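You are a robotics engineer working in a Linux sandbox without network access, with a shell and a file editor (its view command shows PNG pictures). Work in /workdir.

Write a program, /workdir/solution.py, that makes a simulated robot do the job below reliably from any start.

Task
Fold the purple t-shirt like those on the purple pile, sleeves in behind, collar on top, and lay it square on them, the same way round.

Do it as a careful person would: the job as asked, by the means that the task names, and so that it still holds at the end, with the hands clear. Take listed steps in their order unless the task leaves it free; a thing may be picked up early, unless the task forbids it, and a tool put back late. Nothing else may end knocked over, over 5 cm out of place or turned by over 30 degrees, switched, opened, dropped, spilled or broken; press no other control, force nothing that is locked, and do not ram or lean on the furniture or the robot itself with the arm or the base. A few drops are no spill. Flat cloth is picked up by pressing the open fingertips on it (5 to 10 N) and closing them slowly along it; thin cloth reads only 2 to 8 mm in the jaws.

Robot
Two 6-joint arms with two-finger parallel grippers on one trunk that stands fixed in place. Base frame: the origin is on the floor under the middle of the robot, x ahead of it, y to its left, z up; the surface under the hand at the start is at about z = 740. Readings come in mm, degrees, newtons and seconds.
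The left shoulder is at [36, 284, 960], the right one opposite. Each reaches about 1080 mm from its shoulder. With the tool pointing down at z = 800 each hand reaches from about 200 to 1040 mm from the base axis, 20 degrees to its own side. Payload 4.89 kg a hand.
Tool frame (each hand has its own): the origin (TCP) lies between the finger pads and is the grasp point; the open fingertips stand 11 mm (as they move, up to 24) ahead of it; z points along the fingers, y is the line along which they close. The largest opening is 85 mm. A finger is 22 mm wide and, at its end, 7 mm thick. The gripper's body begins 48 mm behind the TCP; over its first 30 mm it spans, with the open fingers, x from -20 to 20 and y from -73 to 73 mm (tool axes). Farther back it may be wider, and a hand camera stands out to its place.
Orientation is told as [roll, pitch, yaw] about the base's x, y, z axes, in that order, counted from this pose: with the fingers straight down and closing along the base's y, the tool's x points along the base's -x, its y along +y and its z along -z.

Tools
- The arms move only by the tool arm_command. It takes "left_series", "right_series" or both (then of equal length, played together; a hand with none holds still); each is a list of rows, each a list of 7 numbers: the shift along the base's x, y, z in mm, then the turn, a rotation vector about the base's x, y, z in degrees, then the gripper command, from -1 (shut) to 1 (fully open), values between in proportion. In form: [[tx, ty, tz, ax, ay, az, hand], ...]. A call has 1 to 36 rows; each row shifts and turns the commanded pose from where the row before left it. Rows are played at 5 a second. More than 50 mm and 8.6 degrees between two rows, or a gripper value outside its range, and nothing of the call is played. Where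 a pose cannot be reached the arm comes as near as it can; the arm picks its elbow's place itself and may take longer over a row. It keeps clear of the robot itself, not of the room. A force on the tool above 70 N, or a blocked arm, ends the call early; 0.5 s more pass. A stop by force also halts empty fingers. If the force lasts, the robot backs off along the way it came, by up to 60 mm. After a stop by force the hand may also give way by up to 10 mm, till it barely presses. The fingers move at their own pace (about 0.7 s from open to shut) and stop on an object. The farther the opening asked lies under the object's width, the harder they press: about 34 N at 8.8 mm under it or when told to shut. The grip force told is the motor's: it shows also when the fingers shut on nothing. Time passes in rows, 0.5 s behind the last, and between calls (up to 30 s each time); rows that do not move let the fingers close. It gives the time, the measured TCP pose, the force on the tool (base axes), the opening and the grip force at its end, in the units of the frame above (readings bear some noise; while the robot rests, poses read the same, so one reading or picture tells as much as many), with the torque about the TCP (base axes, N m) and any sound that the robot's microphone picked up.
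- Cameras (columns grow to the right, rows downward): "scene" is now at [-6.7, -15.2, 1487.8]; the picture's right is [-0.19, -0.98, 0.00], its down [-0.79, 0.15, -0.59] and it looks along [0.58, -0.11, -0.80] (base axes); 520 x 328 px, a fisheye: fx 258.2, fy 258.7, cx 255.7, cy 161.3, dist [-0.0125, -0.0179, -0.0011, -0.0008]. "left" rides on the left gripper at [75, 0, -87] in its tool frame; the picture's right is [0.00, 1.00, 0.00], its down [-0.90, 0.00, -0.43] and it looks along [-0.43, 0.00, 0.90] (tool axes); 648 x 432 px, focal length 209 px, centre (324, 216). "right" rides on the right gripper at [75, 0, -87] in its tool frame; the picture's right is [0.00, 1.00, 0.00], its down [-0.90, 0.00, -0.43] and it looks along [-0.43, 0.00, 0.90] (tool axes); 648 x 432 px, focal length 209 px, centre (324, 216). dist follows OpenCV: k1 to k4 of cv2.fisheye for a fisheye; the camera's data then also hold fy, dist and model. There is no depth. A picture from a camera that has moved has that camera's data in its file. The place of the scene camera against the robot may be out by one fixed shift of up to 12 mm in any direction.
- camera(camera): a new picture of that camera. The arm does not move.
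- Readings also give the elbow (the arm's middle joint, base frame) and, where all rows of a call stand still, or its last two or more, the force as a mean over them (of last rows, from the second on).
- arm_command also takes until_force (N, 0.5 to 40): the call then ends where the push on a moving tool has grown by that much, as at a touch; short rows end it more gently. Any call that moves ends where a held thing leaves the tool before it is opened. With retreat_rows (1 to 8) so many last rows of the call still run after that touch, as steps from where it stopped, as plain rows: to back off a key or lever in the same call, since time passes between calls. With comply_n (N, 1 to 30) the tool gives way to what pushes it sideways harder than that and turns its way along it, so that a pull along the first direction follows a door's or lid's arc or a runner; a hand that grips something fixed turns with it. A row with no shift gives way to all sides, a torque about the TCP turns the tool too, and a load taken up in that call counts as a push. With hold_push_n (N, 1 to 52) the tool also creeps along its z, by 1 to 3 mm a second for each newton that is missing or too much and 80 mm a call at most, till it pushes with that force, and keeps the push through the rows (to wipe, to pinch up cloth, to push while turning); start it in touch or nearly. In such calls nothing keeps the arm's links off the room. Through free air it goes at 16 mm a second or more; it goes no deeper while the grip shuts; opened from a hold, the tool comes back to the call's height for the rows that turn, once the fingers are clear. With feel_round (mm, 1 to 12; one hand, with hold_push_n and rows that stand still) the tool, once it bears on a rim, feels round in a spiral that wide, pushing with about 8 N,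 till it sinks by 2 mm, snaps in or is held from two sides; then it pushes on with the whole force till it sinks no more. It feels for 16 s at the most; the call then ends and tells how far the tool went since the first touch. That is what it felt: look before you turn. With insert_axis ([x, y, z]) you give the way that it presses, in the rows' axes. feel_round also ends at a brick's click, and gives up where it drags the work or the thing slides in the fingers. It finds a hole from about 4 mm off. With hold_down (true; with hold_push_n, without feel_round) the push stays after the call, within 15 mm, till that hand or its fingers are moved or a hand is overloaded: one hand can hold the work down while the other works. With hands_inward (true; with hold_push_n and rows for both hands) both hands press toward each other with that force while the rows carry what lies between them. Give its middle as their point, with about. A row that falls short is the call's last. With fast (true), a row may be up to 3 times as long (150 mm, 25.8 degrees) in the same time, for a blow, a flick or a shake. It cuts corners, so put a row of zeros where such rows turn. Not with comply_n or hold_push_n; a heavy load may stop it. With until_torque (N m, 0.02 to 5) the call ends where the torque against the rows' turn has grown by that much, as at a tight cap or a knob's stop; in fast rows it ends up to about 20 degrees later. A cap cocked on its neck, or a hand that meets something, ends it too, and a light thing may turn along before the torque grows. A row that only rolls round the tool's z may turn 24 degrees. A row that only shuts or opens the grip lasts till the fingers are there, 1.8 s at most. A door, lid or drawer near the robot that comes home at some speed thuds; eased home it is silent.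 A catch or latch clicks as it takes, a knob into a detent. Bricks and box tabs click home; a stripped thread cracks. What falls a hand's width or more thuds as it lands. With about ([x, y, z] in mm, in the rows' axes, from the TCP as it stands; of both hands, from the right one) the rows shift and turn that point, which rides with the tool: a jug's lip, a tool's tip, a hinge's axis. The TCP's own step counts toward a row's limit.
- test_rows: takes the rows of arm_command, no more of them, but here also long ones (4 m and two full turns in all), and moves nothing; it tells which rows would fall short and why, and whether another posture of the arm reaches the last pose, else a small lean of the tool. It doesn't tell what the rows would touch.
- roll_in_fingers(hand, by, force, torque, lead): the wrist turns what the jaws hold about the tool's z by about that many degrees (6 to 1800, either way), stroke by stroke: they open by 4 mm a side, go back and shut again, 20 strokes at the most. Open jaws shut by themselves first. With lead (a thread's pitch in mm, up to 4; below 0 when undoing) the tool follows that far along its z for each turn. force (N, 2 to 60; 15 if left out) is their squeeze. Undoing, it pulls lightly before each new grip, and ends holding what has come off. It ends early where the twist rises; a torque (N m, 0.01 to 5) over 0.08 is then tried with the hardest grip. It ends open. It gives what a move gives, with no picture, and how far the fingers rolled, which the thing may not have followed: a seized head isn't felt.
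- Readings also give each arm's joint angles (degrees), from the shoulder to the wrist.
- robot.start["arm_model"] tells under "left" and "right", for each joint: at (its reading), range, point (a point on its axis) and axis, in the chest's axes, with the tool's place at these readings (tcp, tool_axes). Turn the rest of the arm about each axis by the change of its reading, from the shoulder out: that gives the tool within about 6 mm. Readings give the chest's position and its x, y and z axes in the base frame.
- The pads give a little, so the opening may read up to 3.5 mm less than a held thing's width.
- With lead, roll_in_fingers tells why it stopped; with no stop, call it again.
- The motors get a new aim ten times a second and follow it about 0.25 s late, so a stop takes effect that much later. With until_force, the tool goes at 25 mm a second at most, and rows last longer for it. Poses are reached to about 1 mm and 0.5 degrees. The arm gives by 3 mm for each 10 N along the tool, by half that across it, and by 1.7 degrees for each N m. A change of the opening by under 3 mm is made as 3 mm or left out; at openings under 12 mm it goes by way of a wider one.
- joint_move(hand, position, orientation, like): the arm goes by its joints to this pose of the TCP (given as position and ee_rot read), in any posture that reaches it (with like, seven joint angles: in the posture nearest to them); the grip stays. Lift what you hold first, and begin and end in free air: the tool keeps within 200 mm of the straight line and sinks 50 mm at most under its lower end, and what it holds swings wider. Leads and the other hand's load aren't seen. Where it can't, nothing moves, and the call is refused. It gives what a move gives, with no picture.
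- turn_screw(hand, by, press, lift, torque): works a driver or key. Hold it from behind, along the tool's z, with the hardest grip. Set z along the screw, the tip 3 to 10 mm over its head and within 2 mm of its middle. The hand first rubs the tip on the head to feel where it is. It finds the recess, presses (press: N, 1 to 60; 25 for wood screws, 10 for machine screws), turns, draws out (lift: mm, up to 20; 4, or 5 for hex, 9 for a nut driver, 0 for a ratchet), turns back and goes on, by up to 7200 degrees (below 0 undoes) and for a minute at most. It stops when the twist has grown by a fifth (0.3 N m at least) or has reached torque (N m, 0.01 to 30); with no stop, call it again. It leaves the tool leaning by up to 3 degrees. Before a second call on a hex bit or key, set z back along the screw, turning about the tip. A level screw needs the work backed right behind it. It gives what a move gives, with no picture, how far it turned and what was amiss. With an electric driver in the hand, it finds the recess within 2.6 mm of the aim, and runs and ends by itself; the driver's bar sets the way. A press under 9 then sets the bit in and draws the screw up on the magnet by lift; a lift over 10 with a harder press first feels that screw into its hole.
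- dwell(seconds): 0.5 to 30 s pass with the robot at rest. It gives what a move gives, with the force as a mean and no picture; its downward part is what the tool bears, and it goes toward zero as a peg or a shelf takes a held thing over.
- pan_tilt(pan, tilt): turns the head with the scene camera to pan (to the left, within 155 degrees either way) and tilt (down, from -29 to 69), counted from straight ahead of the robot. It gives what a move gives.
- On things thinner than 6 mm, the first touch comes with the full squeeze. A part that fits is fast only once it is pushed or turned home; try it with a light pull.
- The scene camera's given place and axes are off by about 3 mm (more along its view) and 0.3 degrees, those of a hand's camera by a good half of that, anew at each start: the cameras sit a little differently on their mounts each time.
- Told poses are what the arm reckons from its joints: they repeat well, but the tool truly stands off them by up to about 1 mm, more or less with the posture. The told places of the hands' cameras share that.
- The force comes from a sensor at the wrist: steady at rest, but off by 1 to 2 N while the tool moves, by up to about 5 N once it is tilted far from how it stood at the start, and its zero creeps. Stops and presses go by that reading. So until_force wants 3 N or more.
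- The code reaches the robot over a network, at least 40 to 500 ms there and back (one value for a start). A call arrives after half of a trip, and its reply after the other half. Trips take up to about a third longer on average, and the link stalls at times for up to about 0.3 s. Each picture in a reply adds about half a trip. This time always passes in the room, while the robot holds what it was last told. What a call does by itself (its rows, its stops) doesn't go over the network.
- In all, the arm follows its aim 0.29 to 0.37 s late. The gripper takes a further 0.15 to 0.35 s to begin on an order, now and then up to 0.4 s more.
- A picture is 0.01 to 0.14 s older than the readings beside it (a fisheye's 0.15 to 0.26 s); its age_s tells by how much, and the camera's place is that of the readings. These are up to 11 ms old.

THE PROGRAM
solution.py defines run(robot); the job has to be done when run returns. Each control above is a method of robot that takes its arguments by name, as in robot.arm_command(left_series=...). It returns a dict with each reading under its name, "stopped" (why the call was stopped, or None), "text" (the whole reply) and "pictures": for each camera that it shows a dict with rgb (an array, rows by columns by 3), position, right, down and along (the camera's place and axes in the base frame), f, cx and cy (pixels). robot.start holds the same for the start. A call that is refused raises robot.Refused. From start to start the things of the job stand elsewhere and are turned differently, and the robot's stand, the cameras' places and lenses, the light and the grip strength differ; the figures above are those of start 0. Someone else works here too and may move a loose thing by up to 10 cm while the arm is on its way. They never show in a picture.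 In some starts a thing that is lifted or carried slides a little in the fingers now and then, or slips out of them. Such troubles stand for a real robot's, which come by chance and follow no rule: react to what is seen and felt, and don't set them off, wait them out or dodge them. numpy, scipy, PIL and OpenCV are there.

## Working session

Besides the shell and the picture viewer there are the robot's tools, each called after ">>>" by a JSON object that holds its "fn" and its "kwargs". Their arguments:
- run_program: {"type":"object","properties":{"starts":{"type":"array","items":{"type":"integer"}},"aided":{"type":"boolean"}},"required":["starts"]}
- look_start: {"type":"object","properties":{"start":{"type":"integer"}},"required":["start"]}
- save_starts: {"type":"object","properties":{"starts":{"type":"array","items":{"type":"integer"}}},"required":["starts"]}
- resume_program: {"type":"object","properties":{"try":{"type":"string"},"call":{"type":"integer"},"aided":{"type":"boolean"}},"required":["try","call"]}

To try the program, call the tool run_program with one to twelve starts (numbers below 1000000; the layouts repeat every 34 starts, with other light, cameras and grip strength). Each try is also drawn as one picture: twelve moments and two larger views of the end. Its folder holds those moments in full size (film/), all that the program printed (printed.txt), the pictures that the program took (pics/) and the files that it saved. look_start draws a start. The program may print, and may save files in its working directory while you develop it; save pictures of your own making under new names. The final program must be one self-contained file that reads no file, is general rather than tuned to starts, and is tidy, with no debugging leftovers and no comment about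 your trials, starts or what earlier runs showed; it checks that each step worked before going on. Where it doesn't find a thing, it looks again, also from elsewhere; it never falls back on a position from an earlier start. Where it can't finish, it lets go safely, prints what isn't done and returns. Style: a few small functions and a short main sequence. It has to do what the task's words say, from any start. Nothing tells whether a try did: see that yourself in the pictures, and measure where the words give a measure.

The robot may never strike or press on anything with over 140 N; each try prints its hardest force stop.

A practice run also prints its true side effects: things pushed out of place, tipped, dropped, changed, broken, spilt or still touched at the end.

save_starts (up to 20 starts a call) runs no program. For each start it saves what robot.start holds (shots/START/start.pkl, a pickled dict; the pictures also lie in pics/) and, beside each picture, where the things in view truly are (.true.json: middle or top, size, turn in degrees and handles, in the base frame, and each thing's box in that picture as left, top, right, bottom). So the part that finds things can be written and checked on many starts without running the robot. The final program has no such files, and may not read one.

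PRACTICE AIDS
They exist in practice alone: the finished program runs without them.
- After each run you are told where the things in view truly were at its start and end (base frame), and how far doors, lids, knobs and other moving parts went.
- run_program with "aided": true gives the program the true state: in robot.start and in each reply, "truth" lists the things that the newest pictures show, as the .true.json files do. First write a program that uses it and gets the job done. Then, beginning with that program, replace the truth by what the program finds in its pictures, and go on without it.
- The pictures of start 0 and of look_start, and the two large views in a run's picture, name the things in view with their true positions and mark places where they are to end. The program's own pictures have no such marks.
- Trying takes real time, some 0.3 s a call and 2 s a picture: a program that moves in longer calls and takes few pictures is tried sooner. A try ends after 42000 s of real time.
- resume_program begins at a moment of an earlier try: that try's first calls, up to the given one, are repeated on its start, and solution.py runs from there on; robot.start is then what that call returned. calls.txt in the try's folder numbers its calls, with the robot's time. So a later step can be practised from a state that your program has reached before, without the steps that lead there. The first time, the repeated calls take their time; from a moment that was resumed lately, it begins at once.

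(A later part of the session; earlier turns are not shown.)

```bash
cd /workdir; cat mock/world.py; cat mock/t1.py mock/t2.py mock/par.py; cat dev/fits.py dev/looks.py dev/ld.py dev/mont.py
```

```text
import sys,pickle,json,numpy as np,cv2
sys.path[:0]=['/workdir/dev','/workdir/mock']
from scipy.spatial.transform import Rotation as Rot
from cloth import Cloth
from mont import mont
import mk
S0=mk.module(only='abd')
HANDS=('left','right'); R0=np.diag([-1.,1,-1]); Z=740.
def tipz(w): return np.interp(w,[0,30,45,60,85],[24,23.5,21.8,18.9,10.9])
def layout(n):
    st=pickle.load(open('/workdir/shots/%d/start.pkl'%n,'rb')); T=json.load(open('/workdir/shots/%d/pics/000_scene.true.json'%n))['things']
    P=sorted([t for t in T if t['name'].startswith('folded')],key=lambda t:-t['centre'][2]); tee=[t for t in T if t['name']=='purple t-shirt'][0]
    return st,[S0.Box(np.array(p['centre'][:2]),p['yaw']+90,244,215) for p in P],tee,S0.find_table(st['pictures'].values())
def segdist(p1,q1,p2,q2):
    t=np.linspace(0,1,9)[:,None]; return np.linalg.norm((p1+(q1-p1)*t)[:,None]-(p2+(q2-p2)*t)[None],axis=-1).min()
class World:
    class Refused(Exception): pass
    def __init__(s,n=0,seed=0,layers=9,slip=0.0,**kw):
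        s.st,s.piles,s.tee,s.table=layout(n); s.pile=s.piles[0]; s.c=Cloth(**kw); s.rng=np.random.RandomState(seed); s.layers=layers; s.slip=slip
        s.c.j.set(pilec=(*s.pile.centre,0),pileu=(*s.pile.axes()[0],0),pilev=(*s.pile.axes()[1],0))
        s.p={h:np.array(s.st[h+'_position'],float) for h in HANDS}; s.r={h:Rot.from_euler('xyz',s.st[h+'_ee_rot'],degrees=True) for h in HANDS}
        s.w={h:85. for h in HANDS}; s.want=dict(s.w); s.hold={h:None for h in HANDS}; s.t=0.; s.quiet=0; s.notes=[]; s.F={h:np.zeros(3) for h in HANDS}; s.film=[]; s.every=None; s.npinch=0
        s.scene={k:v for k,v in s.st['pictures']['scene'].items() if k!='rgb'}; s.head=list(s.st['head pan, tilt']); s.rays={}; s.pinches=[]
    def note(s,x):
        if not s.notes or s.notes[-1][1][:12]!=x[:12] or s.t-s.notes[-1][0]>5: s.notes.append((round(s.t,1),x))
    def begin(s):
        s.start={**s.st,**s.reply()}; s.start['pictures']={k:s.picture(k) for k in('scene',*HANDS)}; return s
    def reply(s,stopped=None):
        o={'clock':s.t,'stopped':stopped,'text':stopped or '','pictures':{}}
        for h in HANDS:
            o[h+'_position']=s.p[h].tolist(); o[h+'_ee_rot']=s.r[h].as_euler('xyz',degrees=True).tolist(); o[h+'_contact_force']=s.F[h].tolist()
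            o[h+'_opening']=max(s.w[h],1.6+.4*s.hold[h]['n']) if s.hold[h] else s.w[h]
        k=s.c.X[s.c.key]+(0,0,Z); o['truth']=[{'name':'purple t-shirt','own_corners':k[:4].tolist(),'neck':k[4].tolist(),'centre':(s.c.X.mean(0)+(0,0,Z)).tolist()}]
        return o
    def M(s,h): return s.r[h].as_matrix()@R0
    def under(s,xy):
        X=s.c.X; t=s.c.tri; a=X[t[:,0]]; ab=X[t[:,1]]-a; ac=X[t[:,2]]-a; ap=xy-a[:,:2]; det=ab[:,0]*ac[:,1]-ab[:,1]*ac[:,0]+1e-9
        u=(ap[:,0]*ac[:,1]-ap[:,1]*ac[:,0])/det; v=(ab[:,0]*ap[:,1]-ab[:,1]*ap[:,0])/det; k=np.flatnonzero((u>=0)&(v>=0)&(u+v<=1))
        z=a[k,2]+ab[k,2]*u[k]+ac[k,2]*v[k]; return [(k[i],np.array([1-u[k[i]]-v[k[i]],u[k[i]],v[k[i]]]),z[i]) for i in np.argsort(z) if z[i]<s.floor(xy)+70]
    def floor(s,xy): return 41. if s.pile.outside(xy)<0 else 0.
    def grab(s,h):
        M=s.M(h); w=s.w[h]; tip=s.p[h]+M[:,2]*tipz(w)-(0,0,Z); y=S0.unit(M[:2,1]); x=S0.across(y); pts=[]; n=0
        for sg in(1,0,-1):
            for a in(-8,8):
                hit=s.under(tip[:2]+sg*y*(w/2+1.5)+a*x)[-s.layers:]; n+=len(hit)*abs(sg)/2
                pts+=[(k,b,sg,a,i,len(hit)) for i,(k,b,z) in enumerate(hit)]
        between=sum(len(s.under(tip[:2]+y*u+a*x))>0 for u in np.arange(-w/2+1,w/2,2) for a in(-8,0,8))*2/3
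        if not pts or between<9: s.note('missed pinch '+h); return
        P=np.array([b@s.c.X[s.c.tri[k]] for k,b,*_ in pts]); uv=np.array([b@s.c.uv[s.c.tri[k],:2] for k,b,*_ in pts])
        end=np.array([[a*np.sign(x@M[:2,0]),sg*(4+s.c.thick*i),23 if sg else 23-np.sqrt(w*w/4-16)+s.c.thick*(m-1-i)] for k,b,sg,a,i,m in pts]); s.npinch+=1
        s.hold[h]=dict(k=[p[0] for p in pts],b=np.array([p[1] for p in pts]),loc=(P+(0,0,Z)-s.p[h])@M,end=end,w=w,n=n,last=P,sg=np.array([p[2] for p in pts]),open=None,
                       drop=s.t+s.rng.uniform(2,8) if s.rng.rand()<s.slip else 1e9)
        s.pinches.append((round(s.t),h,uv.round()))
    def tick(s):
        A=s.c.A; n=0; sl={}
        for h in HANDS:
            g=s.hold[h]
            if not g: continue
            f=np.clip(1-s.w[h]/g['w'],0,1) if g['open'] is None else 1; loc=g['loc']+(g['end']-g['loc'])*(f,f,np.sqrt(f*(2-f)))
            if g['open'] is not None: loc=loc+np.outer(g['sg'],(0,s.w[h]/2,0))+(0,0,tipz(s.w[h])-24)
            P=s.p[h]+loc@s.M(h).T-(0,0,Z); m=len(P); sl[h]=slice(n,n+m)
            A['AI'][n*3:(n+m)*3]=s.c.tri[g['k']].ravel(); A['AW'][sl[h],:3]=g['b']; A['AW'][sl[h],3]=np.where(g['sg']==0,0.1*(g['open'] is None),0.1); A['A0'][sl[h],:3]=g['last']; A['A1'][sl[h],:3]=P; g['last']=P; n+=m
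            s.quiet=0
        s.c.j.set(na=n); s.t+=0.02
        if s.quiet<15:
            X=s.c.X.copy(); s.c.run(0.02); s.quiet=s.quiet+1 if np.abs(s.c.X-X).max()<0.12 else 0
        for h in HANDS: s.F[h]=0.7*s.F[h]-0.3*(A['AF'][sl[h],:3].sum(0)*(0.08/len(s.c.X))/s.c.dt**2/40/1000 if h in sl else 0)
        if s.every and round(s.t/0.02)%round(s.every/0.02)==0: s.film.append(s.c.X.copy())
    def check(s):
        parts={}
        for h in HANDS:
            M=s.M(h); P=lambda *v:s.p[h]+M@v; tip=P(0,0,22)
            if not S0.in_reach(h,type('P',(),dict(point=tip-0.0*M[:,2],pointing=lambda _=None:M[:,2]))()): s.note('out of reach %s %s'%(h,tip.round()))
            yb=np.interp(s.w[h],[0,85],[25,52])
            parts[h]=[(P(0,0,15),P(0,0,-40),14+s.w[h]/2),(P(0,yb,-60),P(0,-yb,-60),22),(P(0,0,-100),P(0,0,-200),42),(P(85,-25,-100),P(85,25,-100),28),(P(0,0,-242),P(0,0,-290),60)]
            low=min(min(a[2],b[2])-r-Z-s.floor(a[:2]) for a,b,r in parts[h][1:])
            if low<0: s.note('hand body on table %s %.0f'%(h,low))
        d=min(segdist(a,b,c,e)-r-q for a,b,r in parts['left'] for c,e,q in parts['right'])
        if d<0: s.note('hands collide %.0f'%d)
    def arm_command(s,left_series=None,right_series=None,until_force=None,hold_push_n=None,fast=False,insert_axis=None,**kw):
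        ser={h:np.array(v,float) for h,v in zip(HANDS,(left_series,right_series)) if v is not None}; N=len(next(iter(ser.values()))); k=3 if fast else 1
        for v in ser.values():
            if len(v)!=N or N>36 or np.linalg.norm(v[:,:3],axis=1).max()>50*k or np.linalg.norm(v[:,3:6],axis=1).max()>8.6*k or np.abs(v[:,6]).max()>1 or not np.isfinite(v).all(): raise s.Refused('rows')
        if hold_push_n:
            for h in ser:
                tip=s.p[h]+s.M(h)[:,2]*tipz(s.w[h]); lean=np.hypot(*s.M(h)[:2,2]); dz=Z+s.floor(tip[:2])+3+11*lean-tip[2]
                s.p[h]=s.p[h]+(0,0,max(dz,-80))
        aim={h:[s.p[h].copy(),s.r[h]] for h in ser}; mid={h:s.p[h].copy() for h in ser}; F0={h:s.F[h].copy() for h in ser}; stop=None
        for i in range(N+1):
            row={h:(v[i] if i<N and not stop else np.r_[np.zeros(6),s.want[h]/42.5-1]) for h,v in ser.items()}
            n=25 if i==N else 10
            if until_force: n=max(n,int(max(np.linalg.norm(r[:3]) for r in row.values())/0.5))
            for h in ser: s.want[h]=(row[h][6]+1)*42.5
            if all(not r[:6].any() for r in row.values()): n=max(n,int(max(abs(s.want[h]-s.w[h]) for h in ser)/(0.8 if hold_push_n else 2.4))+1)
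            if stop and i<N: continue
            for _ in range(n):
                for h in ser:
                    aim[h][0]+=row[h][:3]/n; mid[h]+=(aim[h][0]-mid[h])*0.28; s.p[h]=s.p[h]+(mid[h]-s.p[h])*0.28
                    if row[h][3:6].any(): s.r[h]=Rot.from_rotvec(row[h][3:6]/n,degrees=True)*s.r[h]
                    tip=s.p[h]+s.M(h)[:,2]*tipz(s.w[h]); height=tip[2]-Z-s.floor(tip[:2])-11*np.hypot(*s.M(h)[:2,2])
                    if height<-6: s.note('pressed into table %s'%h)
                    if s.want[h]<s.w[h]-1 and s.hold[h] is None and hold_push_n and not getattr(s,'tried'+h,0): s.grab(h); setattr(s,'tried'+h,1)
                    if s.want[h]>s.w[h]+1:
                        setattr(s,'tried'+h,0)
                        if s.hold[h] and s.hold[h]['open'] is None:
                            if height<5 and np.hypot(*s.M(h)[:2,2])<0.75: s.hold[h]['open']=1
                            else: s.hold[h]=None
                    g=s.hold[h]
                    if g and g['open'] and (height>6 or s.w[h]>g['w']): s.hold[h]=None
                    r=0.8 if hold_push_n else 2.4; s.w[h]+=np.clip(s.want[h]-s.w[h],-r,r)
                    if g and s.t>g['drop'] and height>60: s.hold[h]=None; s.note('slip '+h); stop='stopped: a held thing left the tool'
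                s.tick()
                if until_force and not stop and any(2.5*np.linalg.norm(s.F[h]-F0[h])>until_force for h in ser): stop='stopped: the force on the tool changed by as much as was asked'
                if stop and i<N: break
            s.check()
            for h in ser:
                if np.linalg.norm(s.F[h])>6: s.note('pulling hard %s %.0f'%(h,np.linalg.norm(s.F[h])))
        return s.reply(stop)
    def dwell(s,seconds):
        for _ in range(int(seconds/0.02)): s.tick()
        return s.reply()
    def pan_tilt(s,pan,tilt):
        f=lambda p,t:Rot.from_euler('ZY',[p,t],degrees=True); R=f(pan,tilt)*f(*s.head).inv(); s.head=[pan,tilt]
        for k in('right','down','along'): s.scene[k]=R.apply(s.scene[k])
        return s.dwell(1.0)
    def camera(s,camera):
        o=s.dwell(0.2); o['pictures']={camera:s.picture(camera)}; return o
    def picture(s,cam):
        if cam=='scene': p=dict(s.scene); W,H=520,328
        else:
            M=s.M(cam); W,H=648,432; p=dict(position=s.p[cam]+M@(75,0,-87),right=M@(0,1,0),down=M@(-.9022,0,-.4313),along=M@(-.4313,0,.9022),f=209.,cx=324.,cy=216.)
        if cam not in s.rays:
            u,v=np.meshgrid((np.arange(W)+.5-p['cx'])/p['f'],(np.arange(H)+.5-p['cy'])/p['f']); r=np.hypot(u,v)+1e-9
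            if cam=='scene':
                a=np.linspace(0,1.3,200); t=np.interp(r,a*np.polyval([*p['dist'][::-1],1],a*a),a); s.rays[cam]=np.stack([np.sin(t)*u/r,np.sin(t)*v/r,np.cos(t)],-1).astype('f4')
            else: s.rays[cam]=np.stack([u,v,u*0+1],-1).astype('f4')
        ax=np.array([p['right'],p['down'],p['along']],'f4'); d=s.rays[cam]@ax; o=np.array(p['position'],'f4'); dz=np.minimum(d[...,2],-1e-3)
        at=lambda z:o[:2]+d[...,:2]*((Z+z-o[2])/dz)[...,None]
        im=np.zeros((H,W,3),'f4')+(110,100,95); im[s.table.outside(at(0))<0]=(225,180,125); depth=np.zeros((H,W),'f4')
        for z in(8,18,26,34,41):
            q=s.piles[int(z<20)%len(s.piles)]; xy=at(z); m=q.outside(xy)<0; im[m]=(165,110,205) if z==41 else (90,55,125); depth[m]=(dz/(Z+z-o[2]))[m]/(1 if cam!='scene' else 1)
        u=q.own(xy)+(70,0); im[m&(np.hypot(u[...,0],u[...,1])<62)&(np.hypot(u[...,0]-6,u[...,1]+26)>48)]=(245,240,225)
        X=s.c.X+(0,0,Z); px=S0.project(p,X.astype('f4')); dist=(X-o)@ax[2] if cam!='scene' else np.linalg.norm(X-o,axis=1)
        ids,bar,zb=s.c.draw(np.c_[np.clip(px,-2000,2000),np.where((dist>20)&(np.abs(px).max(1)<1900),1/np.maximum(dist,1),-1)],W,H); ids[zb<depth*0.995]=-1
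        m,col=s.c.paint(ids,bar); im[m]=col
        if cam!='scene': im[FINGERS[s.w[cam]>42]]=35
        p['rgb']=np.clip(cv2.GaussianBlur(im,(0,0),0.9)+s.rng.randn(H,W,1)*3,0,255).astype(np.uint8); return p
    def neat(s,pile=None):
        c=s.c; B=pile or s.pile; o=B.own(c.X); n=260; ids,bar,z=c.draw(np.c_[o/2+n/2,1000+c.X[:,2]],n,n); m=ids>=0; z=z[m]-1000-(41 if pile is None else 0)
        q=(np.argwhere(m)[:,::-1]-n/2)*2.; lo,hi=q.min(0),q.max(0); core=[]
        for ax in(0,1):
            cnt=m.sum(ax); k=np.flatnonzero(cnt>0.5*np.percentile(cnt[cnt>0],75)); core.append((k[[0,-1]]-n/2)*2.)
        core=np.array(core); out=np.r_[core[:,0]-lo,hi-core[:,1]].max(); uv=(c.uv[c.tri[ids[m]],:2]*bar[m][...,None]).sum(1); fr=c.side[ids[m]]>0
        neck=o[np.argmin(np.linalg.norm(c.uv-(412,0,1),axis=1)+99*(c.uv[:,2]<1))]
        r=dict(L=hi[0]-lo[0],W=hi[1]-lo[1],edge=np.abs(np.r_[lo+(122,107.5),hi-(122,107.5)]).max(),out=out,fill=100*m.sum()*4/np.prod(hi-lo+2),zmax=z.max(),zsd=z.std(),neckx=neck[0],necky=neck[1],chest=100*(fr&(uv[:,0]>200)&(np.abs(uv[:,1])<135)).mean())
        return {k:round(float(v)) for k,v in r.items()}
    def top(s,c=None,half=300,res=1.6,**kw):
        return s.c.view(s.c.X[:,:2].mean(0) if c is None else c,half,res,**kw)
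FINGERS={k:np.zeros((432,648),bool) for k in(False,True)}
for k in FINGERS: FINGERS[k][300:,200:450]=True
from world import *
from par import pmap
import time
S=mk.module(); globals().update({k:v for k,v in vars(S).items() if k[0]!='_'})
def pinch(A,grasps,w=36):
    P={h:pinching(h,s,c,w) for h,(s,c) in grasps.items()}
    A.move({h:p.raised(90) for h,p in P.items()},{h:p.raised(7) for h,p in P.items()})
    A.jaws(P,[w,0],hold_push_n=7,insert_axis=[0,0,-1])
def lean(A,spots,z,v): return {h:A.pose[h]._replace(point=np.append(p,740+z),lean=np.array(v,float)) for h,p in spots.items()}
def section(W,F,ax,vals,half=190,res=1.0):
    c=W.c; o=np.c_[F.own(c.X),c.X[:,2]]; im=np.full((int(110/res)*len(vals),int(2*half/res),3),255,np.uint8); mid=o[:,1-ax].mean()
    for n,v in enumerate(vals):
        d=o[c.tri,ax]-v
        for k in np.flatnonzero((d.min(1)<0)&(d.max(1)>0)):
            pts=[o[c.tri[k,i]]+(o[c.tri[k,j]]-o[c.tri[k,i]])*d[k,i]/(d[k,i]-d[k,j]) for i,j in((0,1),(1,2),(2,0)) if d[k,i]*d[k,j]<0]
            cv2.line(im,*[(int((p[1-ax]-mid+half)/res*8),int(((n+1)*110-8-p[2]*1.5)/res*8)) for p in pts[:2]],(160,30,160) if c.side[k]>0 else (200,130,0),1,cv2.LINE_AA,3)
    return im
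def bare(c,h,up=1,**kw):
    W=World(0,**kw); W.c.j.set(pilec=(9e3,0,0)); W.pile=Box(np.array([9e3,0]),0,1,1); W.c.flat(c,h,up); W.c.run(0.3); W.begin(); return W,Arms(W),Box(np.array(c)-230*along(h),h,0,0)
def test(path,line=104,op=24,**kw):
    W,A,F=bare((600,100),90,**kw); ims=[]
    pinch(A,{'left':(F.place((412,line)),F.axes()[1]),'right':(F.place((14,line)),F.axes()[1])})
    at=lambda y,z,t=0:lean(A,{'left':F.place((412,y-200)),'right':F.place((14,y-200))},z,-t*F.axes()[1])
    A.move(at(220,150),at(170,380),step=40); W.dwell(.5)
    A.move(at(150,345),at(60,250),at(0,190),at(0,190),step=30)
    A.move(*[at(*p) for p in path],step=30); ims.append(section(W,F,0,(14,120,330)))
    A.jaws(HANDS,[op]); A.move({h:A.pose[h].raised(100) for h in HANDS}); ims+=[section(W,F,0,(14,120,330)),W.top(half=270),W.top(half=270,el=-90)]; print(kw,W.notes,W.t); return ims
if __name__=='__main__':
    t=time.time()
    P=[[(70,170),(130,90),(140,45,10),(160,15,20),(205,8,25)],
       [(70,170,15),(130,100,35),(160,45,45),(205,14,45)],
       [(70,170),(130,90),(135,40),(160,8),(205,3)],
       [(70,170),(130,90),(135,40),(160,15),(235,3)]]
    R=pmap(test,[dict(path=p) for p in P])
    cv2.imwrite('/tmp/m.png',mont(sum(R,[]),4)); print(time.time()-t)
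from t1 import *
def cfold(W,A,F,line=104):
    pinch(A,{'left':(F.place((412,line)),F.axes()[1]),'right':(F.place((14,line)),F.axes()[1])})
    at=lambda y,z,t=0:lean(A,{'left':F.place((412,y-200)),'right':F.place((14,y-200))},z,-t*F.axes()[1])
    A.move(at(220,150),at(170,380),step=40); W.dwell(.5)
    A.move(at(150,345),at(60,250),at(0,190),at(0,190),step=30)
    A.move(*[at(*p) for p in [(70,170,15),(130,100,35),(160,45,45),(205,14,45)]],step=30)
    A.jaws(HANDS,[24]); A.move({h:A.pose[h].raised(100) for h in HANDS}); A.move({h:A.pose[h].raised(50)._replace(lean=np.zeros(2)) for h in HANDS})
def strip(**kw):
    W,A,F=bare((600,100),90,**kw); cfold(W,A,F); o=F.own(W.c.X); o[:,1]-=(o[:,1].min()+o[:,1].max())/2
    P=W.piles[0]=Box(np.array([600,-200.]),0,244,215); W.pile=P; W.c.j.set(pilec=(*P.centre,0),pileu=(1,0,0),pilev=(0,1,0))
    F=Box(np.array([380,100.]),0,0,0); W.c.X[:,:2]=F.place(o); W.c.A['XN'][:]=W.c.A['X']; return W,A,F,P
def test(mode,tilt=0,y=80,w=36,end=14,**kw):
    W,A,F,P=strip(**kw); ims=[]; cr=[W.c.cross()]
    ys={'left':y,'right':-y} if mode!='one' else {'right':0}
    if mode=='one': A.move({'left':reaching('left',np.array([400,500.]),400,0,85)})
    at=lambda a,z,t=0:lean(A,{h:P.place((a,v)) for h,v in ys.items()},41+z,t*P.axes()[0])
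    if mode in('mid','one'):
        pinch(A,{h:(F.place((222,v)),F.axes()[0]) for h,v in ys.items()},w)
        A.move(A.to(A.spots(ys),310),step=30); A.move(at(118,265),step=40); W.dwell(.5); cr.append(W.c.cross()); ims.append(W.top(el=0,az=0,zc=200,half=200,res=1.2))
        A.move(at(112,222),at(60,190),at(-30,115,tilt*.5),at(-85,55,tilt),at(-108,end,tilt),step=25)
    else:
        pinch(A,{h:(F.place((408,v)),F.axes()[0]) for h,v in ys.items()},w)
        A.move(A.to({h:p-(200,0) for h,p in A.spots(ys).items()},300),A.to({h:p-(300,0) for h,p in A.spots(ys).items()},470),step=30); A.move(at(118,440),step=40); W.dwell(.5); ims.append(W.top(el=0,az=0,zc=260,half=240,res=1.44))
        A.move(at(112,395),at(60,360),at(-115,190),at(-115,190),at(-40,165),at(30,100,-tilt/2),at(72,end,-tilt),step=25)
    A.jaws(ys,[24]); A.move({h:A.pose[h].raised(100) for h in ys}); W.dwell(.5)
    ims+=[section(W,P,1,(80,0,-80)),W.top(P.centre,200,1.2),W.top(P.centre,200,1.2,el=-90)]; print(mode,tilt,kw,cr,W.c.cross(),W.neat()); return ims
if __name__=='__main__':
    R=pmap(test,[dict(mode='mid',end=25),dict(mode='mid',tilt=40,end=20),dict(mode='mid',tilt=40,end=20,h=14,blen=11,fric=1.0),dict(mode='mid',tilt=40,end=20,fric=1.5)])
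    cv2.imwrite('/tmp/m.png',mont(sum(R,[]),4))
import multiprocessing as mp,traceback
def _c(a):
    try: return _f(*a[0],**a[1])
    except Exception: traceback.print_exc(); return None
def pmap(f,jobs):
    global _f; _f=f
    with mp.get_context('fork').Pool(2,maxtasksperchild=1) as p: return p.map(_c,[((),j) if isinstance(j,dict) else (j,{}) for j in jobs],1)
import sys,re,time;sys.path[:0]=['/workdir/dev','/workdir/mock']
from looks import *
import mk,pickle; S=mk.module()
def bench(n):
    st=pickle.load(open('/workdir/shots/%d/start.pkl'%(n%34),'rb')); T=json.load(open('/workdir/shots/%d/pics/000_scene.true.json'%(n%34)))['things']
    p=max([t for t in T if t['name'].startswith('folded')],key=lambda t:t['centre'][2]); return S.Bench(S.find_table(st['pictures'].values()),S.Box(np.array(p['centre'][:2]),p['yaw']+90,244,215))
def draw(v,c,half,res,sg,F,pts=()):
    px=lambda p:tuple(int(x) for x in((c[1]+half-p[1])/res,(c[0]+half-p[0])/res))
    for p in sg.outline: cv2.circle(v,px(p),0,(0,0,0),-1)
    if F is not None:
        q,_=sg.matches(F)
        for p,k in zip(F.place(S.PATTERN),q): cv2.circle(v,px(p),1,(0,200,0) if k>.25 else (0,0,255),-1)
    for p in pts: cv2.circle(v,px(p),5,(255,255,0),2)
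    return v
if __name__=='__main__':
    ims=[];lab=[]
    for s in (0,4,7,11,17,18,21,22,24,26,30,31):
        B=bench(s)
        for a,b in looks('runs/007_start%d'%s)[1:4]:
            P=[load(a),load(b)]; c=(P[0]['position'][:2]+P[1]['position'][:2])/2; sg=S.sight_of(P,B,c); t=time.time(); F=sg.fit(); t=time.time()-t
            if len(ims) and abs(sg.area-last)<300: continue
            last=sg.area; c=sg.centre; v=merged(a,b,350,2.7,c)[...,::-1].copy(); ims.append(draw(v,c,350,2.7,sg,F)); lab.append('%d %s s%.0f a%.0f p%.0f'%(s,a[-12:-9],sg.support(F),sg.area/1000,sg.print_area))
    print(t); cv2.imwrite('/tmp/m.png',mont(ims,7,None,lab))
import sys,glob,re,os;sys.path.insert(0,'/workdir/dev')
from ld import *
def looks(run):
    fs=sorted(glob.glob(run+'/pics/*.png')); out=[]
    for a,b in zip(fs,fs[1:]):
        if a.endswith('_left.png') and b.endswith('_right.png') and '000_' not in a: out.append((a,b))
    return out
def merged(a,b,half=350,res=1.6,c=None):
    A,B=load(a),load(b)
    if c is None: c=(A['position'][:2]+B['position'][:2])/2
    va,vb=[topview(p,c[0]-half,c[0]+half,c[1]-half,c[1]+half,res,745) for p in (A,B)]
    v=va.copy(); n=v.shape[1]//2; v[:,n:]=vb[:,n:]; return v
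import json,cv2,numpy as np,sys
sys.path.insert(0,'/workdir/dev')
from lib import *
from mont import mont
def load(f):
    f=f[:-4] if f.endswith('.png') else f
    p=json.load(open(f+'.json'))
    p={k:(np.array(v) if isinstance(v,list) else v) for k,v in p.items()}
    p['rgb']=cv2.imread(f+'.png')[...,::-1].copy(); return p
def save(f,rgb): cv2.imwrite(f,rgb[...,::-1])
import cv2,numpy as np,sys
def mont(ims,cols,w=None,labels=None):
    out=[]
    for i,im in enumerate(ims):
        if isinstance(im,str): im=cv2.imread(im)
        if w: im=cv2.resize(im,(w,int(im.shape[0]*w/im.shape[1])),interpolation=cv2.INTER_AREA if w<im.shape[1] else cv2.INTER_CUBIC)
        im=im.copy()
        if labels: 
            cv2.putText(im,str(labels[i]),(4,16),0,0.5,(0,0,0),3);cv2.putText(im,str(labels[i]),(4,16),0,0.5,(0,255,255),1)
        out.append(im)
    H=max(i.shape[0] for i in out);W=max(i.shape[1] for i in out)
    rows=(len(out)+cols-1)//cols
    M=np.zeros((rows*H,cols*W,3),np.uint8)
    for i,im in enumerate(out): M[i//cols*H:i//cols*H+im.shape[0],i%cols*W:i%cols*W+im.shape[1]]=im
    return M
if __name__=='__main__':
    o,cols,w=sys.argv[1],int(sys.argv[2]),int(sys.argv[3]);f=sys.argv[4:]
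    cv2.imwrite(o,mont(f,cols,w,[x[-24:] for x in f]))
```

```bash
cd /workdir; cat mock/cloth.py; ls runs; ls runs/007_start0 runs/007_start0/pics | head -60; cat shots/0/pics/000_scene.true.json | head -120
```

```text
import numpy as np, cv2
from scipy.spatial import Delaunay
from jit import Jit
SRC='''
def bend():
    for i in range(nv):
        FB[i]=vec(0,0,-9810.0); P[i]=X[i]+V[i]*lead; VN[i]=vec(0,0,0)
    for k in range(nh):
        q=k*4
        i0=H[q]; i1=H[q+1]; i2=H[q+2]; i3=H[q+3]
        a=P[i0]; e=P[i1]-a; b=P[i2]-a; c=P[i3]-a
        n1=cross(e,b); n2=cross(c,e)
        e2=sq(e); el=sqrt(e2); s1=sq(n1)+1.0; s2=sq(n2)+1.0
        nn=sqrt(s1*s2)
        cs=dot(n1,n2)/nn
        sn=dot(cross(n1,n2),e)/(nn*el)
        th=sn*sqrt(2.0/(1.0001+cs))
        if cs<-0.7:
            th=1.84
            if sn*HA[k]<0:
                if cs<-0.9: sn=-sn
            if sn<0: th=-1.84
        HA[k]=th
        d=th-HR[k]
        d=min(max(d,-yieldang),yieldang)
        HR[k]=th-d
        m=HK[k]*(kb*min(max(th,-thmax),thmax)+kf*d)
        u1=n1*(m*el/max(s1,smin)); u2=n2*(m*el/max(s2,smin))
        t1=dot(b,e)/e2; t2=dot(c,e)/e2
        FB[i2]+=u1; FB[i3]+=u2
        w=u1*t1+u2*t2
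        FB[i1]-=w; FB[i0]-=u1+u2-w
    for k in range(nt):
        q=k*3
        i0=T[q]; i1=T[q+1]; i2=T[q+2]
        n1=cross(X[i1]-X[i0],X[i2]-X[i0])
        VN[i0]+=n1; VN[i1]+=n1; VN[i2]+=n1
        w=V[i0]+V[i1]+V[i2]
        m=dot(n1,w)/(norm(n1)+1.0)
        w=n1*(m*min(air*(abs(m)+600.0),10.0)/(norm(n1)+1.0))
        FB[i0]-=w; FB[i1]-=w; FB[i2]-=w

def closest():
    ab=b-a; ac=c-a; ap=p-a
    d1=dot(ab,ap); d2=dot(ac,ap); g11=sq(ab); g12=dot(ab,ac); g22=sq(ac)
    det=g11*g22-g12*g12+0.001
    bu=(g22*d1-g12*d2)/det; bv=(g11*d2-g12*d1)/det

def addc():
    q=nc*4
    CI[q]=i0; CI[q+1]=i1; CI[q+2]=i2; CI[q+3]=i3
    CW[q]=w0; CW[q+1]=w1; CW[q+2]=w2; CW[q+3]=w3
    CN[nc]=n1; CS[nc]=1.0/(w0*w0+w1*w1+w2*w2+w3*w3)
    if nc<maxc: nc+=1

def broad():
    for i in range(nv): XB[i]=X[i]
    reach=thick+margin
    nvt=0; nee=0
    for i in range(16384): HEAD[i]=-1
    nn_=0
    for k in range(nt):
        q=k*3
        a=X[T[q]]; b=X[T[q+1]]; c=X[T[q+2]]
        lo=min(a,b,c)-reach; hi=max(a,b,c)+reach
        LO[k]=lo; HI[k]=hi
        lo=lo*icell; hi=hi*icell
        for cx in range(int(lo.x),int(hi.x)+1):
            for cy in range(int(lo.y),int(hi.y)+1):
                for cz in range(int(lo.z),int(hi.z)+1):
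                    h=(cx&31)|((cy&31)<<5)|((cz&15)<<10)
                    if nn_<190000:
                        NI[nn_]=k; NX[nn_]=HEAD[h]; HEAD[h]=nn_; nn_+=1
    for i in range(nv):
        p=X[i]; lo=p*icell
        j=HEAD[(int(lo.x)&31)|((int(lo.y)&31)<<5)|((int(lo.z)&15)<<10)]
        while j>=0:
            k=NI[j]; j=NX[j]
            if gt(LO[k],p)|gt(p,HI[k]): continue
            q=k*3
            i1=T[q]; i2=T[q+1]; i3=T[q+2]
            if i==i1 or i==i2 or i==i3: continue
            a=X[i1]; b=X[i2]; c=X[i3]
            closest()
            w=ap-ab*bu-ac*bv
            if sq(w)>reach*reach or min(bu,bv,1.0-bu-bv)<-slack: continue
            if nvt<39000:
                VT[nvt*2]=i; VT[nvt*2+1]=k; nvt+=1
    if useee==0: return
    for i in range(16384): HEAD[i]=-1
    nn_=0
    for k in range(ne):
        i0=E[k*2]; i1=E[k*2+1]
        a=X[i0]; b=X[i1]
        lo=min(a,b)-reach*0.5; hi=max(a,b)+reach*0.5
        LO[k]=lo; HI[k]=hi; MARK[k]=-1
        l2=lo*icell; h2=hi*icell
        ab=b-a; g11=sq(ab)
        for cx in range(int(l2.x),int(h2.x)+1):
            for cy in range(int(l2.y),int(h2.y)+1):
                for cz in range(int(l2.z),int(h2.z)+1):
                    h=(cx&31)|((cy&31)<<5)|((cz&15)<<10)
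                    j=HEAD[h]
                    if nn_<190000:
                        NI[nn_]=k; NX[nn_]=j; HEAD[h]=nn_; nn_+=1
                    while j>=0:
                        k2=NI[j]; j=NX[j]
                        if gt(LO[k2],hi)|gt(lo,HI[k2]): continue
                        if MARK[k2]==k: continue
                        MARK[k2]=k
                        i2=E[k2*2]; i3=E[k2*2+1]
                        if i2==i0 or i2==i1 or i3==i0 or i3==i1: continue
                        ap=X[i2]-a; ac=X[i2]-X[i3]
                        d1=dot(ab,ap); d2=dot(ac,ap); g12=dot(ab,ac); g22=sq(ac)
                        det=g11*g22-g12*g12+10.0
                        bu=(g22*d1-g12*d2)/det; bv=(g11*d2-g12*d1)/det
                        if min(bu,bv,1.0-bu,1.0-bv)<-slack: continue
                        if sq(ap-ab*bu-ac*bv)>reach*reach: continue
                        if nee<59000:
                            EE[nee*2]=k; EE[nee*2+1]=k2; nee+=1

def narrow():
    nc=0
    r2=(thick+near)*(thick+near)
    for j in range(nvt):
        i0=VT[j*2]; q=VT[j*2+1]*3
        i1=T[q]; i2=T[q+1]; i3=T[q+2]
        p=X[i0]; a=X[i1]; b=X[i2]; c=X[i3]
        closest()
        m=min(bu,bv,1.0-bu-bv)
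        if m<-0.15: continue
        if m<-0.01:
            if bv==m:
                bu=min(max(d1/g11,0.0),1.0); bv=0.0
            elif bu==m:
                bv=min(max(d2/g22,0.0),1.0); bu=0.0
            else:
                bv=min(max(dot(p-b,c-b)/sq(c-b),0.0),1.0); bu=1.0-bv
            if sq(ap-ab*bu-ac*bv)>thick*thick: continue
        w=ap-ab*bu-ac*bv; m=sq(w)
        if m<0.0001: continue
        n1=w/sqrt(m); w0=1.0; w1=bu+bv-1.0; w2=-bu; w3=-bv
        e=U[i1]*w1+U[i2]*w2+U[i3]*w3; c=U[i0]+e; d=0.0
        if U[i0].z*e.z>0.3 and c.x*c.x+c.y*c.y<twin:
            n2=cross(ab,ac)
            if dot(n2,VN[i0])<0 and dot(n2,n1)>0: d=1.0
        elif c.x*c.x+c.y*c.y<twin: continue
        elif dot(n1,XN[i0]+XN[i1]*w1+XN[i2]*w2+XN[i3]*w3)<-0.2: d=1.0
        if d>0: n1=-n1
        elif m>r2: continue
        addc()
    for j in range(nee):
        q=EE[j*2]*2; i0=E[q]; i1=E[q+1]
        q=EE[j*2+1]*2; i2=E[q]; i3=E[q+1]
        a=X[i0]; ab=X[i1]-a; ap=X[i2]-a; ac=X[i2]-X[i3]
        d1=dot(ab,ap); d2=dot(ac,ap); g11=sq(ab); g12=dot(ab,ac); g22=sq(ac)
        det=g11*g22-g12*g12+1.0
        if det<2000.0: continue
        bu=(g22*d1-g12*d2)/det; bv=(g11*d2-g12*d1)/det
        if min(bu,bv,1.0-bu,1.0-bv)<0.0: continue
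        w=ab*bu+ac*bv-ap; m=sq(w)
        if m>r2 or m<0.0001: continue
        n1=w/sqrt(m); w0=1.0-bu; w1=bu; w2=bv-1.0; w3=-bv
        e=U[i2]*w2+U[i3]*w3; b=U[i0]*w0+U[i1]*w1; c=b+e
        if b.z*e.z>0.1 and c.x*c.x+c.y*c.y<twin:
            if dot(n1,VN[i0]*w0+VN[i1]*w1+VN[i2]*w2+VN[i3]*w3)<0: continue
        elif c.x*c.x+c.y*c.y<twin: continue
        elif dot(n1,XN[i0]*w0+XN[i1]*w1+XN[i2]*w2+XN[i3]*w3)<-0.2: n1=-n1
        addc()
    for i in range(nv): XN[i]=X[i]

def substep():
    for i in range(nv):
        a=X[i]; P[i]=a
        w=(V[i]+FB[i]*dt)*damp
        X[i]=a+w*dt
    for it in range(iters):
        for k in range(ne):
            q=k*2
            i0=E[q]; i1=E[q+1]
            a=X[i0]; b=X[i1]; e=b-a
            m=0.5-L0[k]/(2.0*norm(e)+0.001)
            w=e*max(m,min(m*soft,m+squash))
            X[i0]=a+w; X[i1]=b-w
        for k in range(na):
            q=k*3
            i0=AI[q]; i1=AI[q+1]; i2=AI[q+2]; b=AW[k]
            w=A0[k]+(A1[k]-A0[k])*frac-X[i0]*b.x-X[i1]*b.y-X[i2]*b.z
            w=w*(b.w/sq(b))
            AF[k]+=w
            X[i0]+=w*b.x; X[i1]+=w*b.y; X[i2]+=w*b.z
    for k in range(nc):
        q=k*4
        i0=CI[q]; i1=CI[q+1]; i2=CI[q+2]; i3=CI[q+3]
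        w0=CW[q]; w1=CW[q+1]; w2=CW[q+2]; w3=CW[q+3]
        e=X[i0]*w0+X[i1]*w1+X[i2]*w2+X[i3]*w3
        n1=CN[k]
        d=thick-dot(e,n1)
        if d<=0: continue
        e=e-(P[i0]*w0+P[i1]*w1+P[i2]*w2+P[i3]*w3)
        m=dot(e,n1)
        d=min(d,max(-m,0)+maxsep)
        e=e-n1*m
        w=(n1*d-e*min(muc*d/(norm(e)+0.000001),1.0))*CS[k]
        X[i0]+=w*w0; X[i1]+=w*w1; X[i2]+=w*w2; X[i3]+=w*w3
    for i in range(nv):
        a=X[i]; b=P[i]
        d=thick*0.5-a.z; n1=vec(0,0,1.0); m=mut
        if a.z<pileh+3.0:
            e=a-pilec; bu=dot(e,pileu); bv=dot(e,pilev)
            c=vec(abs(bu),abs(bv),a.z)-pileb
            w=max(c,0.0); el=norm(w)
            if 12.0-el>d:
                d=12.0-el; m=muc
                if el>0.001:
                    w=w/el
                    n1=pileu*(w.x*bu/(abs(bu)+0.001))+pilev*(w.y*bv/(abs(bv)+0.001))+vec(0,0,w.z)
        if d>0:
            e=a-b; e=e-n1*dot(e,n1)
            a=a+n1*d-e*min(m*d/(norm(e)+0.000001),1.0)
            X[i]=a
        w=(a-b)/dt
        V[i]=w*min(1.0,3000.0/(norm(w)+1.0))

def advance():
    for k in range(na): AF[k]=vec(0,0,0)
    for sub in range(nsub):
        frac=(sub+1.0)/nsub
        if (sub&3)==0:
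            bend()
            moved=0.0
            for i in range(nv): moved=max(moved,sq(X[i]-XB[i]))
            if moved>margin*margin*0.5:
                broad(); nbroad+=1
        if (sub&nmask)==0: narrow()
        substep()

def crossings():
    ncross=0; nfar=0
    for k in range(ne):
        i0=E[k*2]; i1=E[k*2+1]
        p=X[i0]; e=X[i1]-p; lo=min(p,X[i1]); hi=max(p,X[i1])
        for j in range(nt):
            q=j*3
            i2=T[q]; i3=T[q+1]; k2=T[q+2]
            a=X[i2]; b=X[i3]; c=X[k2]
            if gt(min(a,b,c),hi)|gt(lo,max(a,b,c)): continue
            if i0==i2 or i0==i3 or i0==k2 or i1==i2 or i1==i3 or i1==k2: continue
            ab=b-a; ac=c-a; n1=cross(e,ac); det=dot(ab,n1)
            if abs(det)<0.001: continue
            ap=p-a; bu=dot(ap,n1)/det; n2=cross(ap,ab); bv=dot(e,n2)/det; m=dot(ac,n2)/det
            if min(bu,bv,1.0-bu-bv,m,1.0-m)>0:
                ncross+=1; c=U[i0]-U[i2]
                if c.x*c.x+c.y*c.y>3000.0: nfar+=1

def raster():
    for k in range(rn):
        q=k*3
        a=RX[q]; b=RX[q+1]; c=RX[q+2]
        if min(a.z,b.z,c.z)<=0: continue
        lo=min(a,b,c); hi=max(a,b,c)
        ab=b-a; ac=c-a
        det=ab.x*ac.y-ab.y*ac.x
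        if abs(det)<0.0001: continue
        for cy in range(max(int(lo.y),0),min(int(hi.y)+2,rh)):
            for cx in range(max(int(lo.x),0),min(int(hi.x)+2,rw)):
                ap=vec(cx,cy,0)-a
                bu=(ap.x*ac.y-ap.y*ac.x)/det; bv=(ab.x*ap.y-ab.y*ap.x)/det
                if min(bu,bv,1.0-bu-bv)<-0.001: continue
                m=a.z+ab.z*bu+ac.z*bv
                h=cy*rw+cx
                if m>ZB[h]:
                    ZB[h]=m; ID[h]=k; UV[h]=vec(1.0-bu-bv,bu,bv)
'''
HALF=[(0,0),(0,169),(275,169),(256,210),(360,256),(415,135),(444,62),(460,50)]
def outline(front):
    t=np.linspace(0,np.pi/2,6)[1:]
    neck=[(460-(48 if front else 18)*np.sin(a),50*np.cos(a)) for a in t]
    h=HALF+neck; return np.array(h+[(x,-y) for x,y in h[-2:0:-1]],float)
def mesh(h=21.0):
    def seg(a,b):
        a,b=np.array(a,float),np.array(b,float); n=max(1,round(np.linalg.norm(b-a)/h)); return [a+(b-a)*i/n for i in range(n+1)]
    pts=[];key={};tris=[];side=[];seam=set()
    def vid(p,s):
        k=(round(p[0],1),round(p[1],1))
        k=k+((0,) if k in seam else (s,))
        if k not in key: key[k]=len(pts); pts.append((p[0],p[1],k[2]))
        return key[k]
    for sg in (1,-1):
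        for i in (1,2,4,5,6):
            for p in seg(HALF[i],HALF[i+1]): seam.add((round(p[0],1),round(sg*p[1],1)))
    for s in (1,-1):
        o=outline(s>0); b=np.array([p for a,c in zip(o,np.roll(o,-1,0)) for p in seg(a,c)[:-1]])
        ny=round(338/h); dy=338/ny; dx=275/round(275/h)
        g=np.array([(i*dx,j*dy-169) for i in range(1,40) for j in range(-10,ny+11)]); g+=np.random.RandomState(s+1).randn(*g.shape)*1.2
        oc=o.astype(np.float32); g=g[[cv2.pointPolygonTest(oc,tuple(map(float,p)),True)>0.55*h for p in g]]
        a=np.r_[b,g]
        for t in Delaunay(a).simplices:
            q=a[t]; ar=(q[1,0]-q[0,0])*(q[2,1]-q[0,1])-(q[1,1]-q[0,1])*(q[2,0]-q[0,0])
            if cv2.pointPolygonTest(oc,tuple(map(float,q.mean(0))),True)<1 or abs(ar)<20: continue
            if ar*s<0: t=t[::-1]
            ids=[vid(a[i],s) for i in t]
            if all(pts[i][2]==0 for i in ids):
                m=vid(a[t].mean(0),s)
                for j in range(3): tris.append([ids[j],ids[(j+1)%3],m]); side.append(s)
            else: tris.append(ids); side.append(s)
    return np.array(pts),np.array(tris),np.array(side)
class Cloth:
    def __init__(s,h=18.0,blen=14.0,fric=0.3,seamk=0.15,**kw):
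        s.uv,s.tri,s.side=mesh(h); j=s.j=Jit(); nv=len(s.uv); nt=len(s.tri)
        ed={}
        for k,t in enumerate(s.tri):
            for a in range(3): ed.setdefault(tuple(sorted((t[a],t[(a+1)%3]))),[]).append((k,t[a],t[(a+1)%3],t[(a+2)%3]))
        E=np.array(list(ed)); used=[set() for _ in range(nv)]; col=[]
        for a,b in E:
            c=0
            while c in used[a] or c in used[b]: c+=1
            used[a].add(c); used[b].add(c); col.append(c)
        E=E[np.argsort(col,kind='stable')]; s.edges=E
        H=[];HK=[]; U=s.uv[:,:2]; area=lambda t:abs(np.linalg.det(U[t[1:]]-U[t[0]]))/2; s.area=np.array([area(t) for t in s.tri]); av=s.area.sum()/nv
        for e in map(tuple,E):
            v=ed[e]
            if len(v)!=2: continue
            H.append([v[0][1],v[0][2],v[0][3],v[1][3]])
            HK.append(min(np.sum((U[e[0]]-U[e[1]])**2)/(s.area[v[0][0]]+s.area[v[1][0]]),3)/av*(seamk if s.side[v[0][0]]!=s.side[v[1][0]] else 1))
        for n,k,c in [('X','v',nv),('P','v',nv),('V','v',nv),('FB','v',nv),('XB','v',nv),('XN','v',nv),('VN','v',nv),('U','v',nv),('T','i',nt*3),('E','i',len(E)*2),('L0','f',len(E)),('H','i',len(H)*4),('HK','f',len(H)),('HA','f',len(H)),('HR','f',len(H)),
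            ('CI','i',120004),('CW','f',120004),('CN','v',30001),('CS','f',30001),('HEAD','i',16384),('NI','i',200000),('NX','i',200000),('LO','v',len(E)),('HI','v',len(E)),('MARK','i',len(E)),('VT','i',80000),('EE','i',120000),
            ('AI','i',3000),('AW','v',1000),('A0','v',1000),('A1','v',1000),('AF','v',1000),('RX','v',nt*3+300),('ZB','f',700000),('ID','i',700000),('UV','v',700000)]: j.array(n,k,c)
        A=s.A=j.A; A['T'][:]=s.tri.ravel(); A['E'][:]=E.ravel(); A['L0'][:]=np.linalg.norm(U[E[:,0]]-U[E[:,1]],axis=1); A['H'][:]=np.ravel(H); A['HK'][:]=HK; A['U'][:,:3]=s.uv
        s.X=A['X'][:,:3]; s.V=A['V'][:,:3]; kb=9810*blen**3; s.dt=kw.pop('dt',0.0005)
        par=dict(nv=nv,nt=nt,ne=len(E),nh=len(H),kb=kb,kf=kb*fric,yieldang=0.15,thmax=1.8,smin=(h*h*.5)**2,air=0.0004,thick=2.0,margin=4.0,near=2.0,slack=0.25,icell=1/24,useee=1,maxc=30000,nc=0,nvt=0,nee=0,na=0,dt=s.dt,damp=1-1.0*s.dt,iters=1,soft=0.02,squash=0.1,maxsep=0.03,muc=0.5,mut=0.5,
                 pileh=41.0,pilec=(9e3,0,0),pileu=(1,0,0),pilev=(0,1,0),pileb=(122-11,107.5-11,30),nsub=40,nmask=7,nbroad=0,rn=0,rw=0,rh=0,lead=0.0015,twin=900.0,frac=0.0,p=0.0,w0=0.0,w1=0.0,w2=0.0,w3=0.0)
        par.update(kw); j.set(**par); j.compile(SRC); s.thick=par['thick']
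        f=lambda x,y:int(np.argmin(np.linalg.norm(U-(x,y),axis=1)))
        s.key=[f(0,169),f(0,-169),f(360,256),f(360,-256),f(442,0)]
    def put(s,X):
        s.X[:]=X; s.V[:]=0; s.A['XN'][:]=s.A['X']; s.A['XB'][:]=1e4; s.A['HR'][:]=0; s.A['HA'][:]=0
    def flat(s,c=(0,0),heading=0,up=1):
        a=np.radians(heading); u=np.array([np.cos(a),np.sin(a)]); v=np.array([-u[1],u[0]])*up
        s.put(np.c_[c+np.outer(s.uv[:,0]-230,u)+np.outer(s.uv[:,1],v),s.thick*(1.2+0.6*up*s.uv[:,2])])
    def cross(s): s.j.crossings(); return s.j.get('ncross'),s.j.get('nfar')
    def run(s,t):
        for _ in range(int(round(t/(40*s.dt)))): s.j.advance()
    def draw(s,px,w,h):
        """px: (nv,3) pixel x, y, nearness (>0). returns triangle id image, barycentrics, nearness."""
        A=s.A; n=len(s.tri); A['RX'][:n*3,:3]=px[s.tri.ravel()]; A['ZB'][:w*h]=0; A['ID'][:w*h]=-1; s.j.set(rn=n,rw=w,rh=h); s.j.raster()
        return A['ID'][:w*h].reshape(h,w).copy(),A['UV'][:w*h,:3].reshape(h,w,3).copy(),A['ZB'][:w*h].reshape(h,w).copy()
    def paint(s,ids,bar,light=(0.3,0.35,0.88),debug=False):
        m=ids>=0; t=s.tri[ids[m]]; b=bar[m]; X=s.X; fn=np.cross(X[s.tri[:,1]]-X[s.tri[:,0]],X[s.tri[:,2]]-X[s.tri[:,0]]); fn/=np.linalg.norm(fn,axis=1)[:,None]+1e-6
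        vn=np.zeros((2,len(X),3)); sd=(s.side>0)*1
        for k in range(3): np.add.at(vn,(sd,s.tri[:,k]),fn)
        n=(vn[sd[ids[m]][:,None],t]*b[...,None]).sum(1); n/=np.linalg.norm(n,axis=1)[:,None]+1e-6
        uv=(s.uv[t,:2]*b[...,None]).sum(1); front=s.side[ids[m]]>0
        col=np.tile(np.array([165.,110,205]),(len(uv),1))
        if debug:
            col[~front]=(120,130,205); col[(np.abs(uv[:,1])>150)&(uv[:,0]>250)]*=(1.3,1,.7); col[(np.abs(np.abs(uv[:,1])-107)<2)|(np.abs(uv[:,0]-230)<2)]*=.7; col[uv[:,0]<10]=(60,180,80); col[(np.hypot(uv[:,0]-460,uv[:,1]*.8)<58)&(uv[:,0]>np.where(front,400,430))]=(230,200,40)
        d=uv-(286,10); moon=front&(((np.hypot(*d.T)<54)&(np.hypot(d[:,0],d[:,1]+24)>45))|(np.hypot(d[:,0]-6,d[:,1]+28)<10)|(np.hypot(d[:,0]+22,d[:,1]+52)<6))
        col[moon]=(245,240,225)
        return m,col*(0.45+0.55*np.abs(n@light))[:,None]
    def view(s,c,half=330,res=1.6,el=90,az=0,zc=0):
        a,e=np.radians(az),np.radians(el); f=np.array([np.cos(a)*np.cos(e),np.sin(a)*np.cos(e),-np.sin(e)]); r=np.array([np.sin(a),-np.cos(a),0]); d=np.cross(f,r)
        n=int(2*half/res); q=s.X-(*c,zc); ids,bar,z=s.draw(np.c_[q@r/res+n/2,q@d/res+n/2,3000-q@f],n,n)
        im=np.zeros((n,n,3))+(225,190,140); m,col=s.paint(ids,bar,debug=True); im[m]=col
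        z=np.where(m,z,z[m].min()-3 if m.any() else 0); ao=np.clip((cv2.GaussianBlur(z,(0,0),2.0)-z)/5,0,0.6); im*=1-ao[...,None]
        return np.clip(im,0,255).astype(np.uint8)[...,::-1].copy()
if __name__=='__main__':
    import time,sys; sys.path.insert(0,'../dev'); from mont import mont
    ims=[]
    for bl in (10,14,18,24):
        c=Cloth(blen=bl); print(len(c.uv),len(c.tri)); c.flat(); t=time.time(); c.run(1); print('flat',time.time()-t,[c.j.get(k) for k in('nc','nvt','nee','nbroad')],np.abs(c.V).max(),c.X[:,2].max()); ims.append(c.view((0,0)))
        X=c.X.copy(); c.put(np.c_[X[:,2]*1+X[:,0]*.2+10*np.sin(X[:,1]/50),X[:,1],X[:,0]+300]); t=time.time(); c.run(2); print('drop',time.time()-t,[c.j.get(k) for k in('nc','nvt','nee','nbroad')],np.abs(c.V).max(),c.X[:,2].max()); ims.append(c.view((0,0)))
    cv2.imwrite('/tmp/m.png',mont(ims,4))
002_start1
004_start0
005_start0
005_start10
005_start2
006_start0
006_start12
006_start4
006_start7
007_start0
007_start11
007_start17
007_start18
007_start21
007_start22
007_start24
007_start26
007_start30
007_start31
007_start4
007_start7
runs/007_start0:
calls.txt
film
film.png
pics
printed.txt
solution.py

runs/007_start0/pics:
000_left.json
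000_left.png
000_right.json
000_right.png
000_scene.json
000_scene.png
004_left.json
004_left.png
005_right.json
005_right.png
015_right.json
015_right.png
016_scene.json
016_scene.png
023_scene.json
023_scene.png
029_left.json
029_left.png
031_right.json
031_right.png
032_scene.json
032_scene.png
039_scene.json
039_scene.png
040_scene.json
040_scene.png
047_left.json
047_left.png
048_right.json
048_right.png
049_scene.json
049_scene.png
057_scene.json
057_scene.png
058_scene.json
058_scene.png
065_left.json
065_left.png
066_right.json
066_right.png
067_scene.json
067_scene.png
{"time_s": 0.0, "things": [{"name": "purple t-shirt", "centre": [530.0, -15.0, 766.0], "corners": [[432.0, 22.0, 750.0], [520.0, -133.0, 760.0], [671.0, -9.0, 746.0], [468.0, 87.0, 747.0]], "top_z": 822.0, "own_corners": [[435.0, 20.0, 742.0], [568.0, -80.0, 742.0], [583.0, -57.0, 756.0], [497.0, 57.0, 741.0]], "lies_open": 0.2, "neck": [645.0, -64.0, 748.0], "box": [199, 138, 261, 195]}, {"name": "folded purple t-shirt", "centre": [500.0, -315.0, 771.0], "size": [215.0, 244.0, 21.0], "yaw": -76.0, "tilt": 0, "foot_top_z": [761.0, 781.0], "box": [275, 130, 349, 191]}, {"name": "folded purple t-shirt", "centre": [511.0, -302.0, 750.0], "size": [215.0, 244.0, 21.0], "yaw": -78.0, "tilt": 0, "foot_top_z": [738.0, 762.0], "box": [272, 145, 344, 192]}]}
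```

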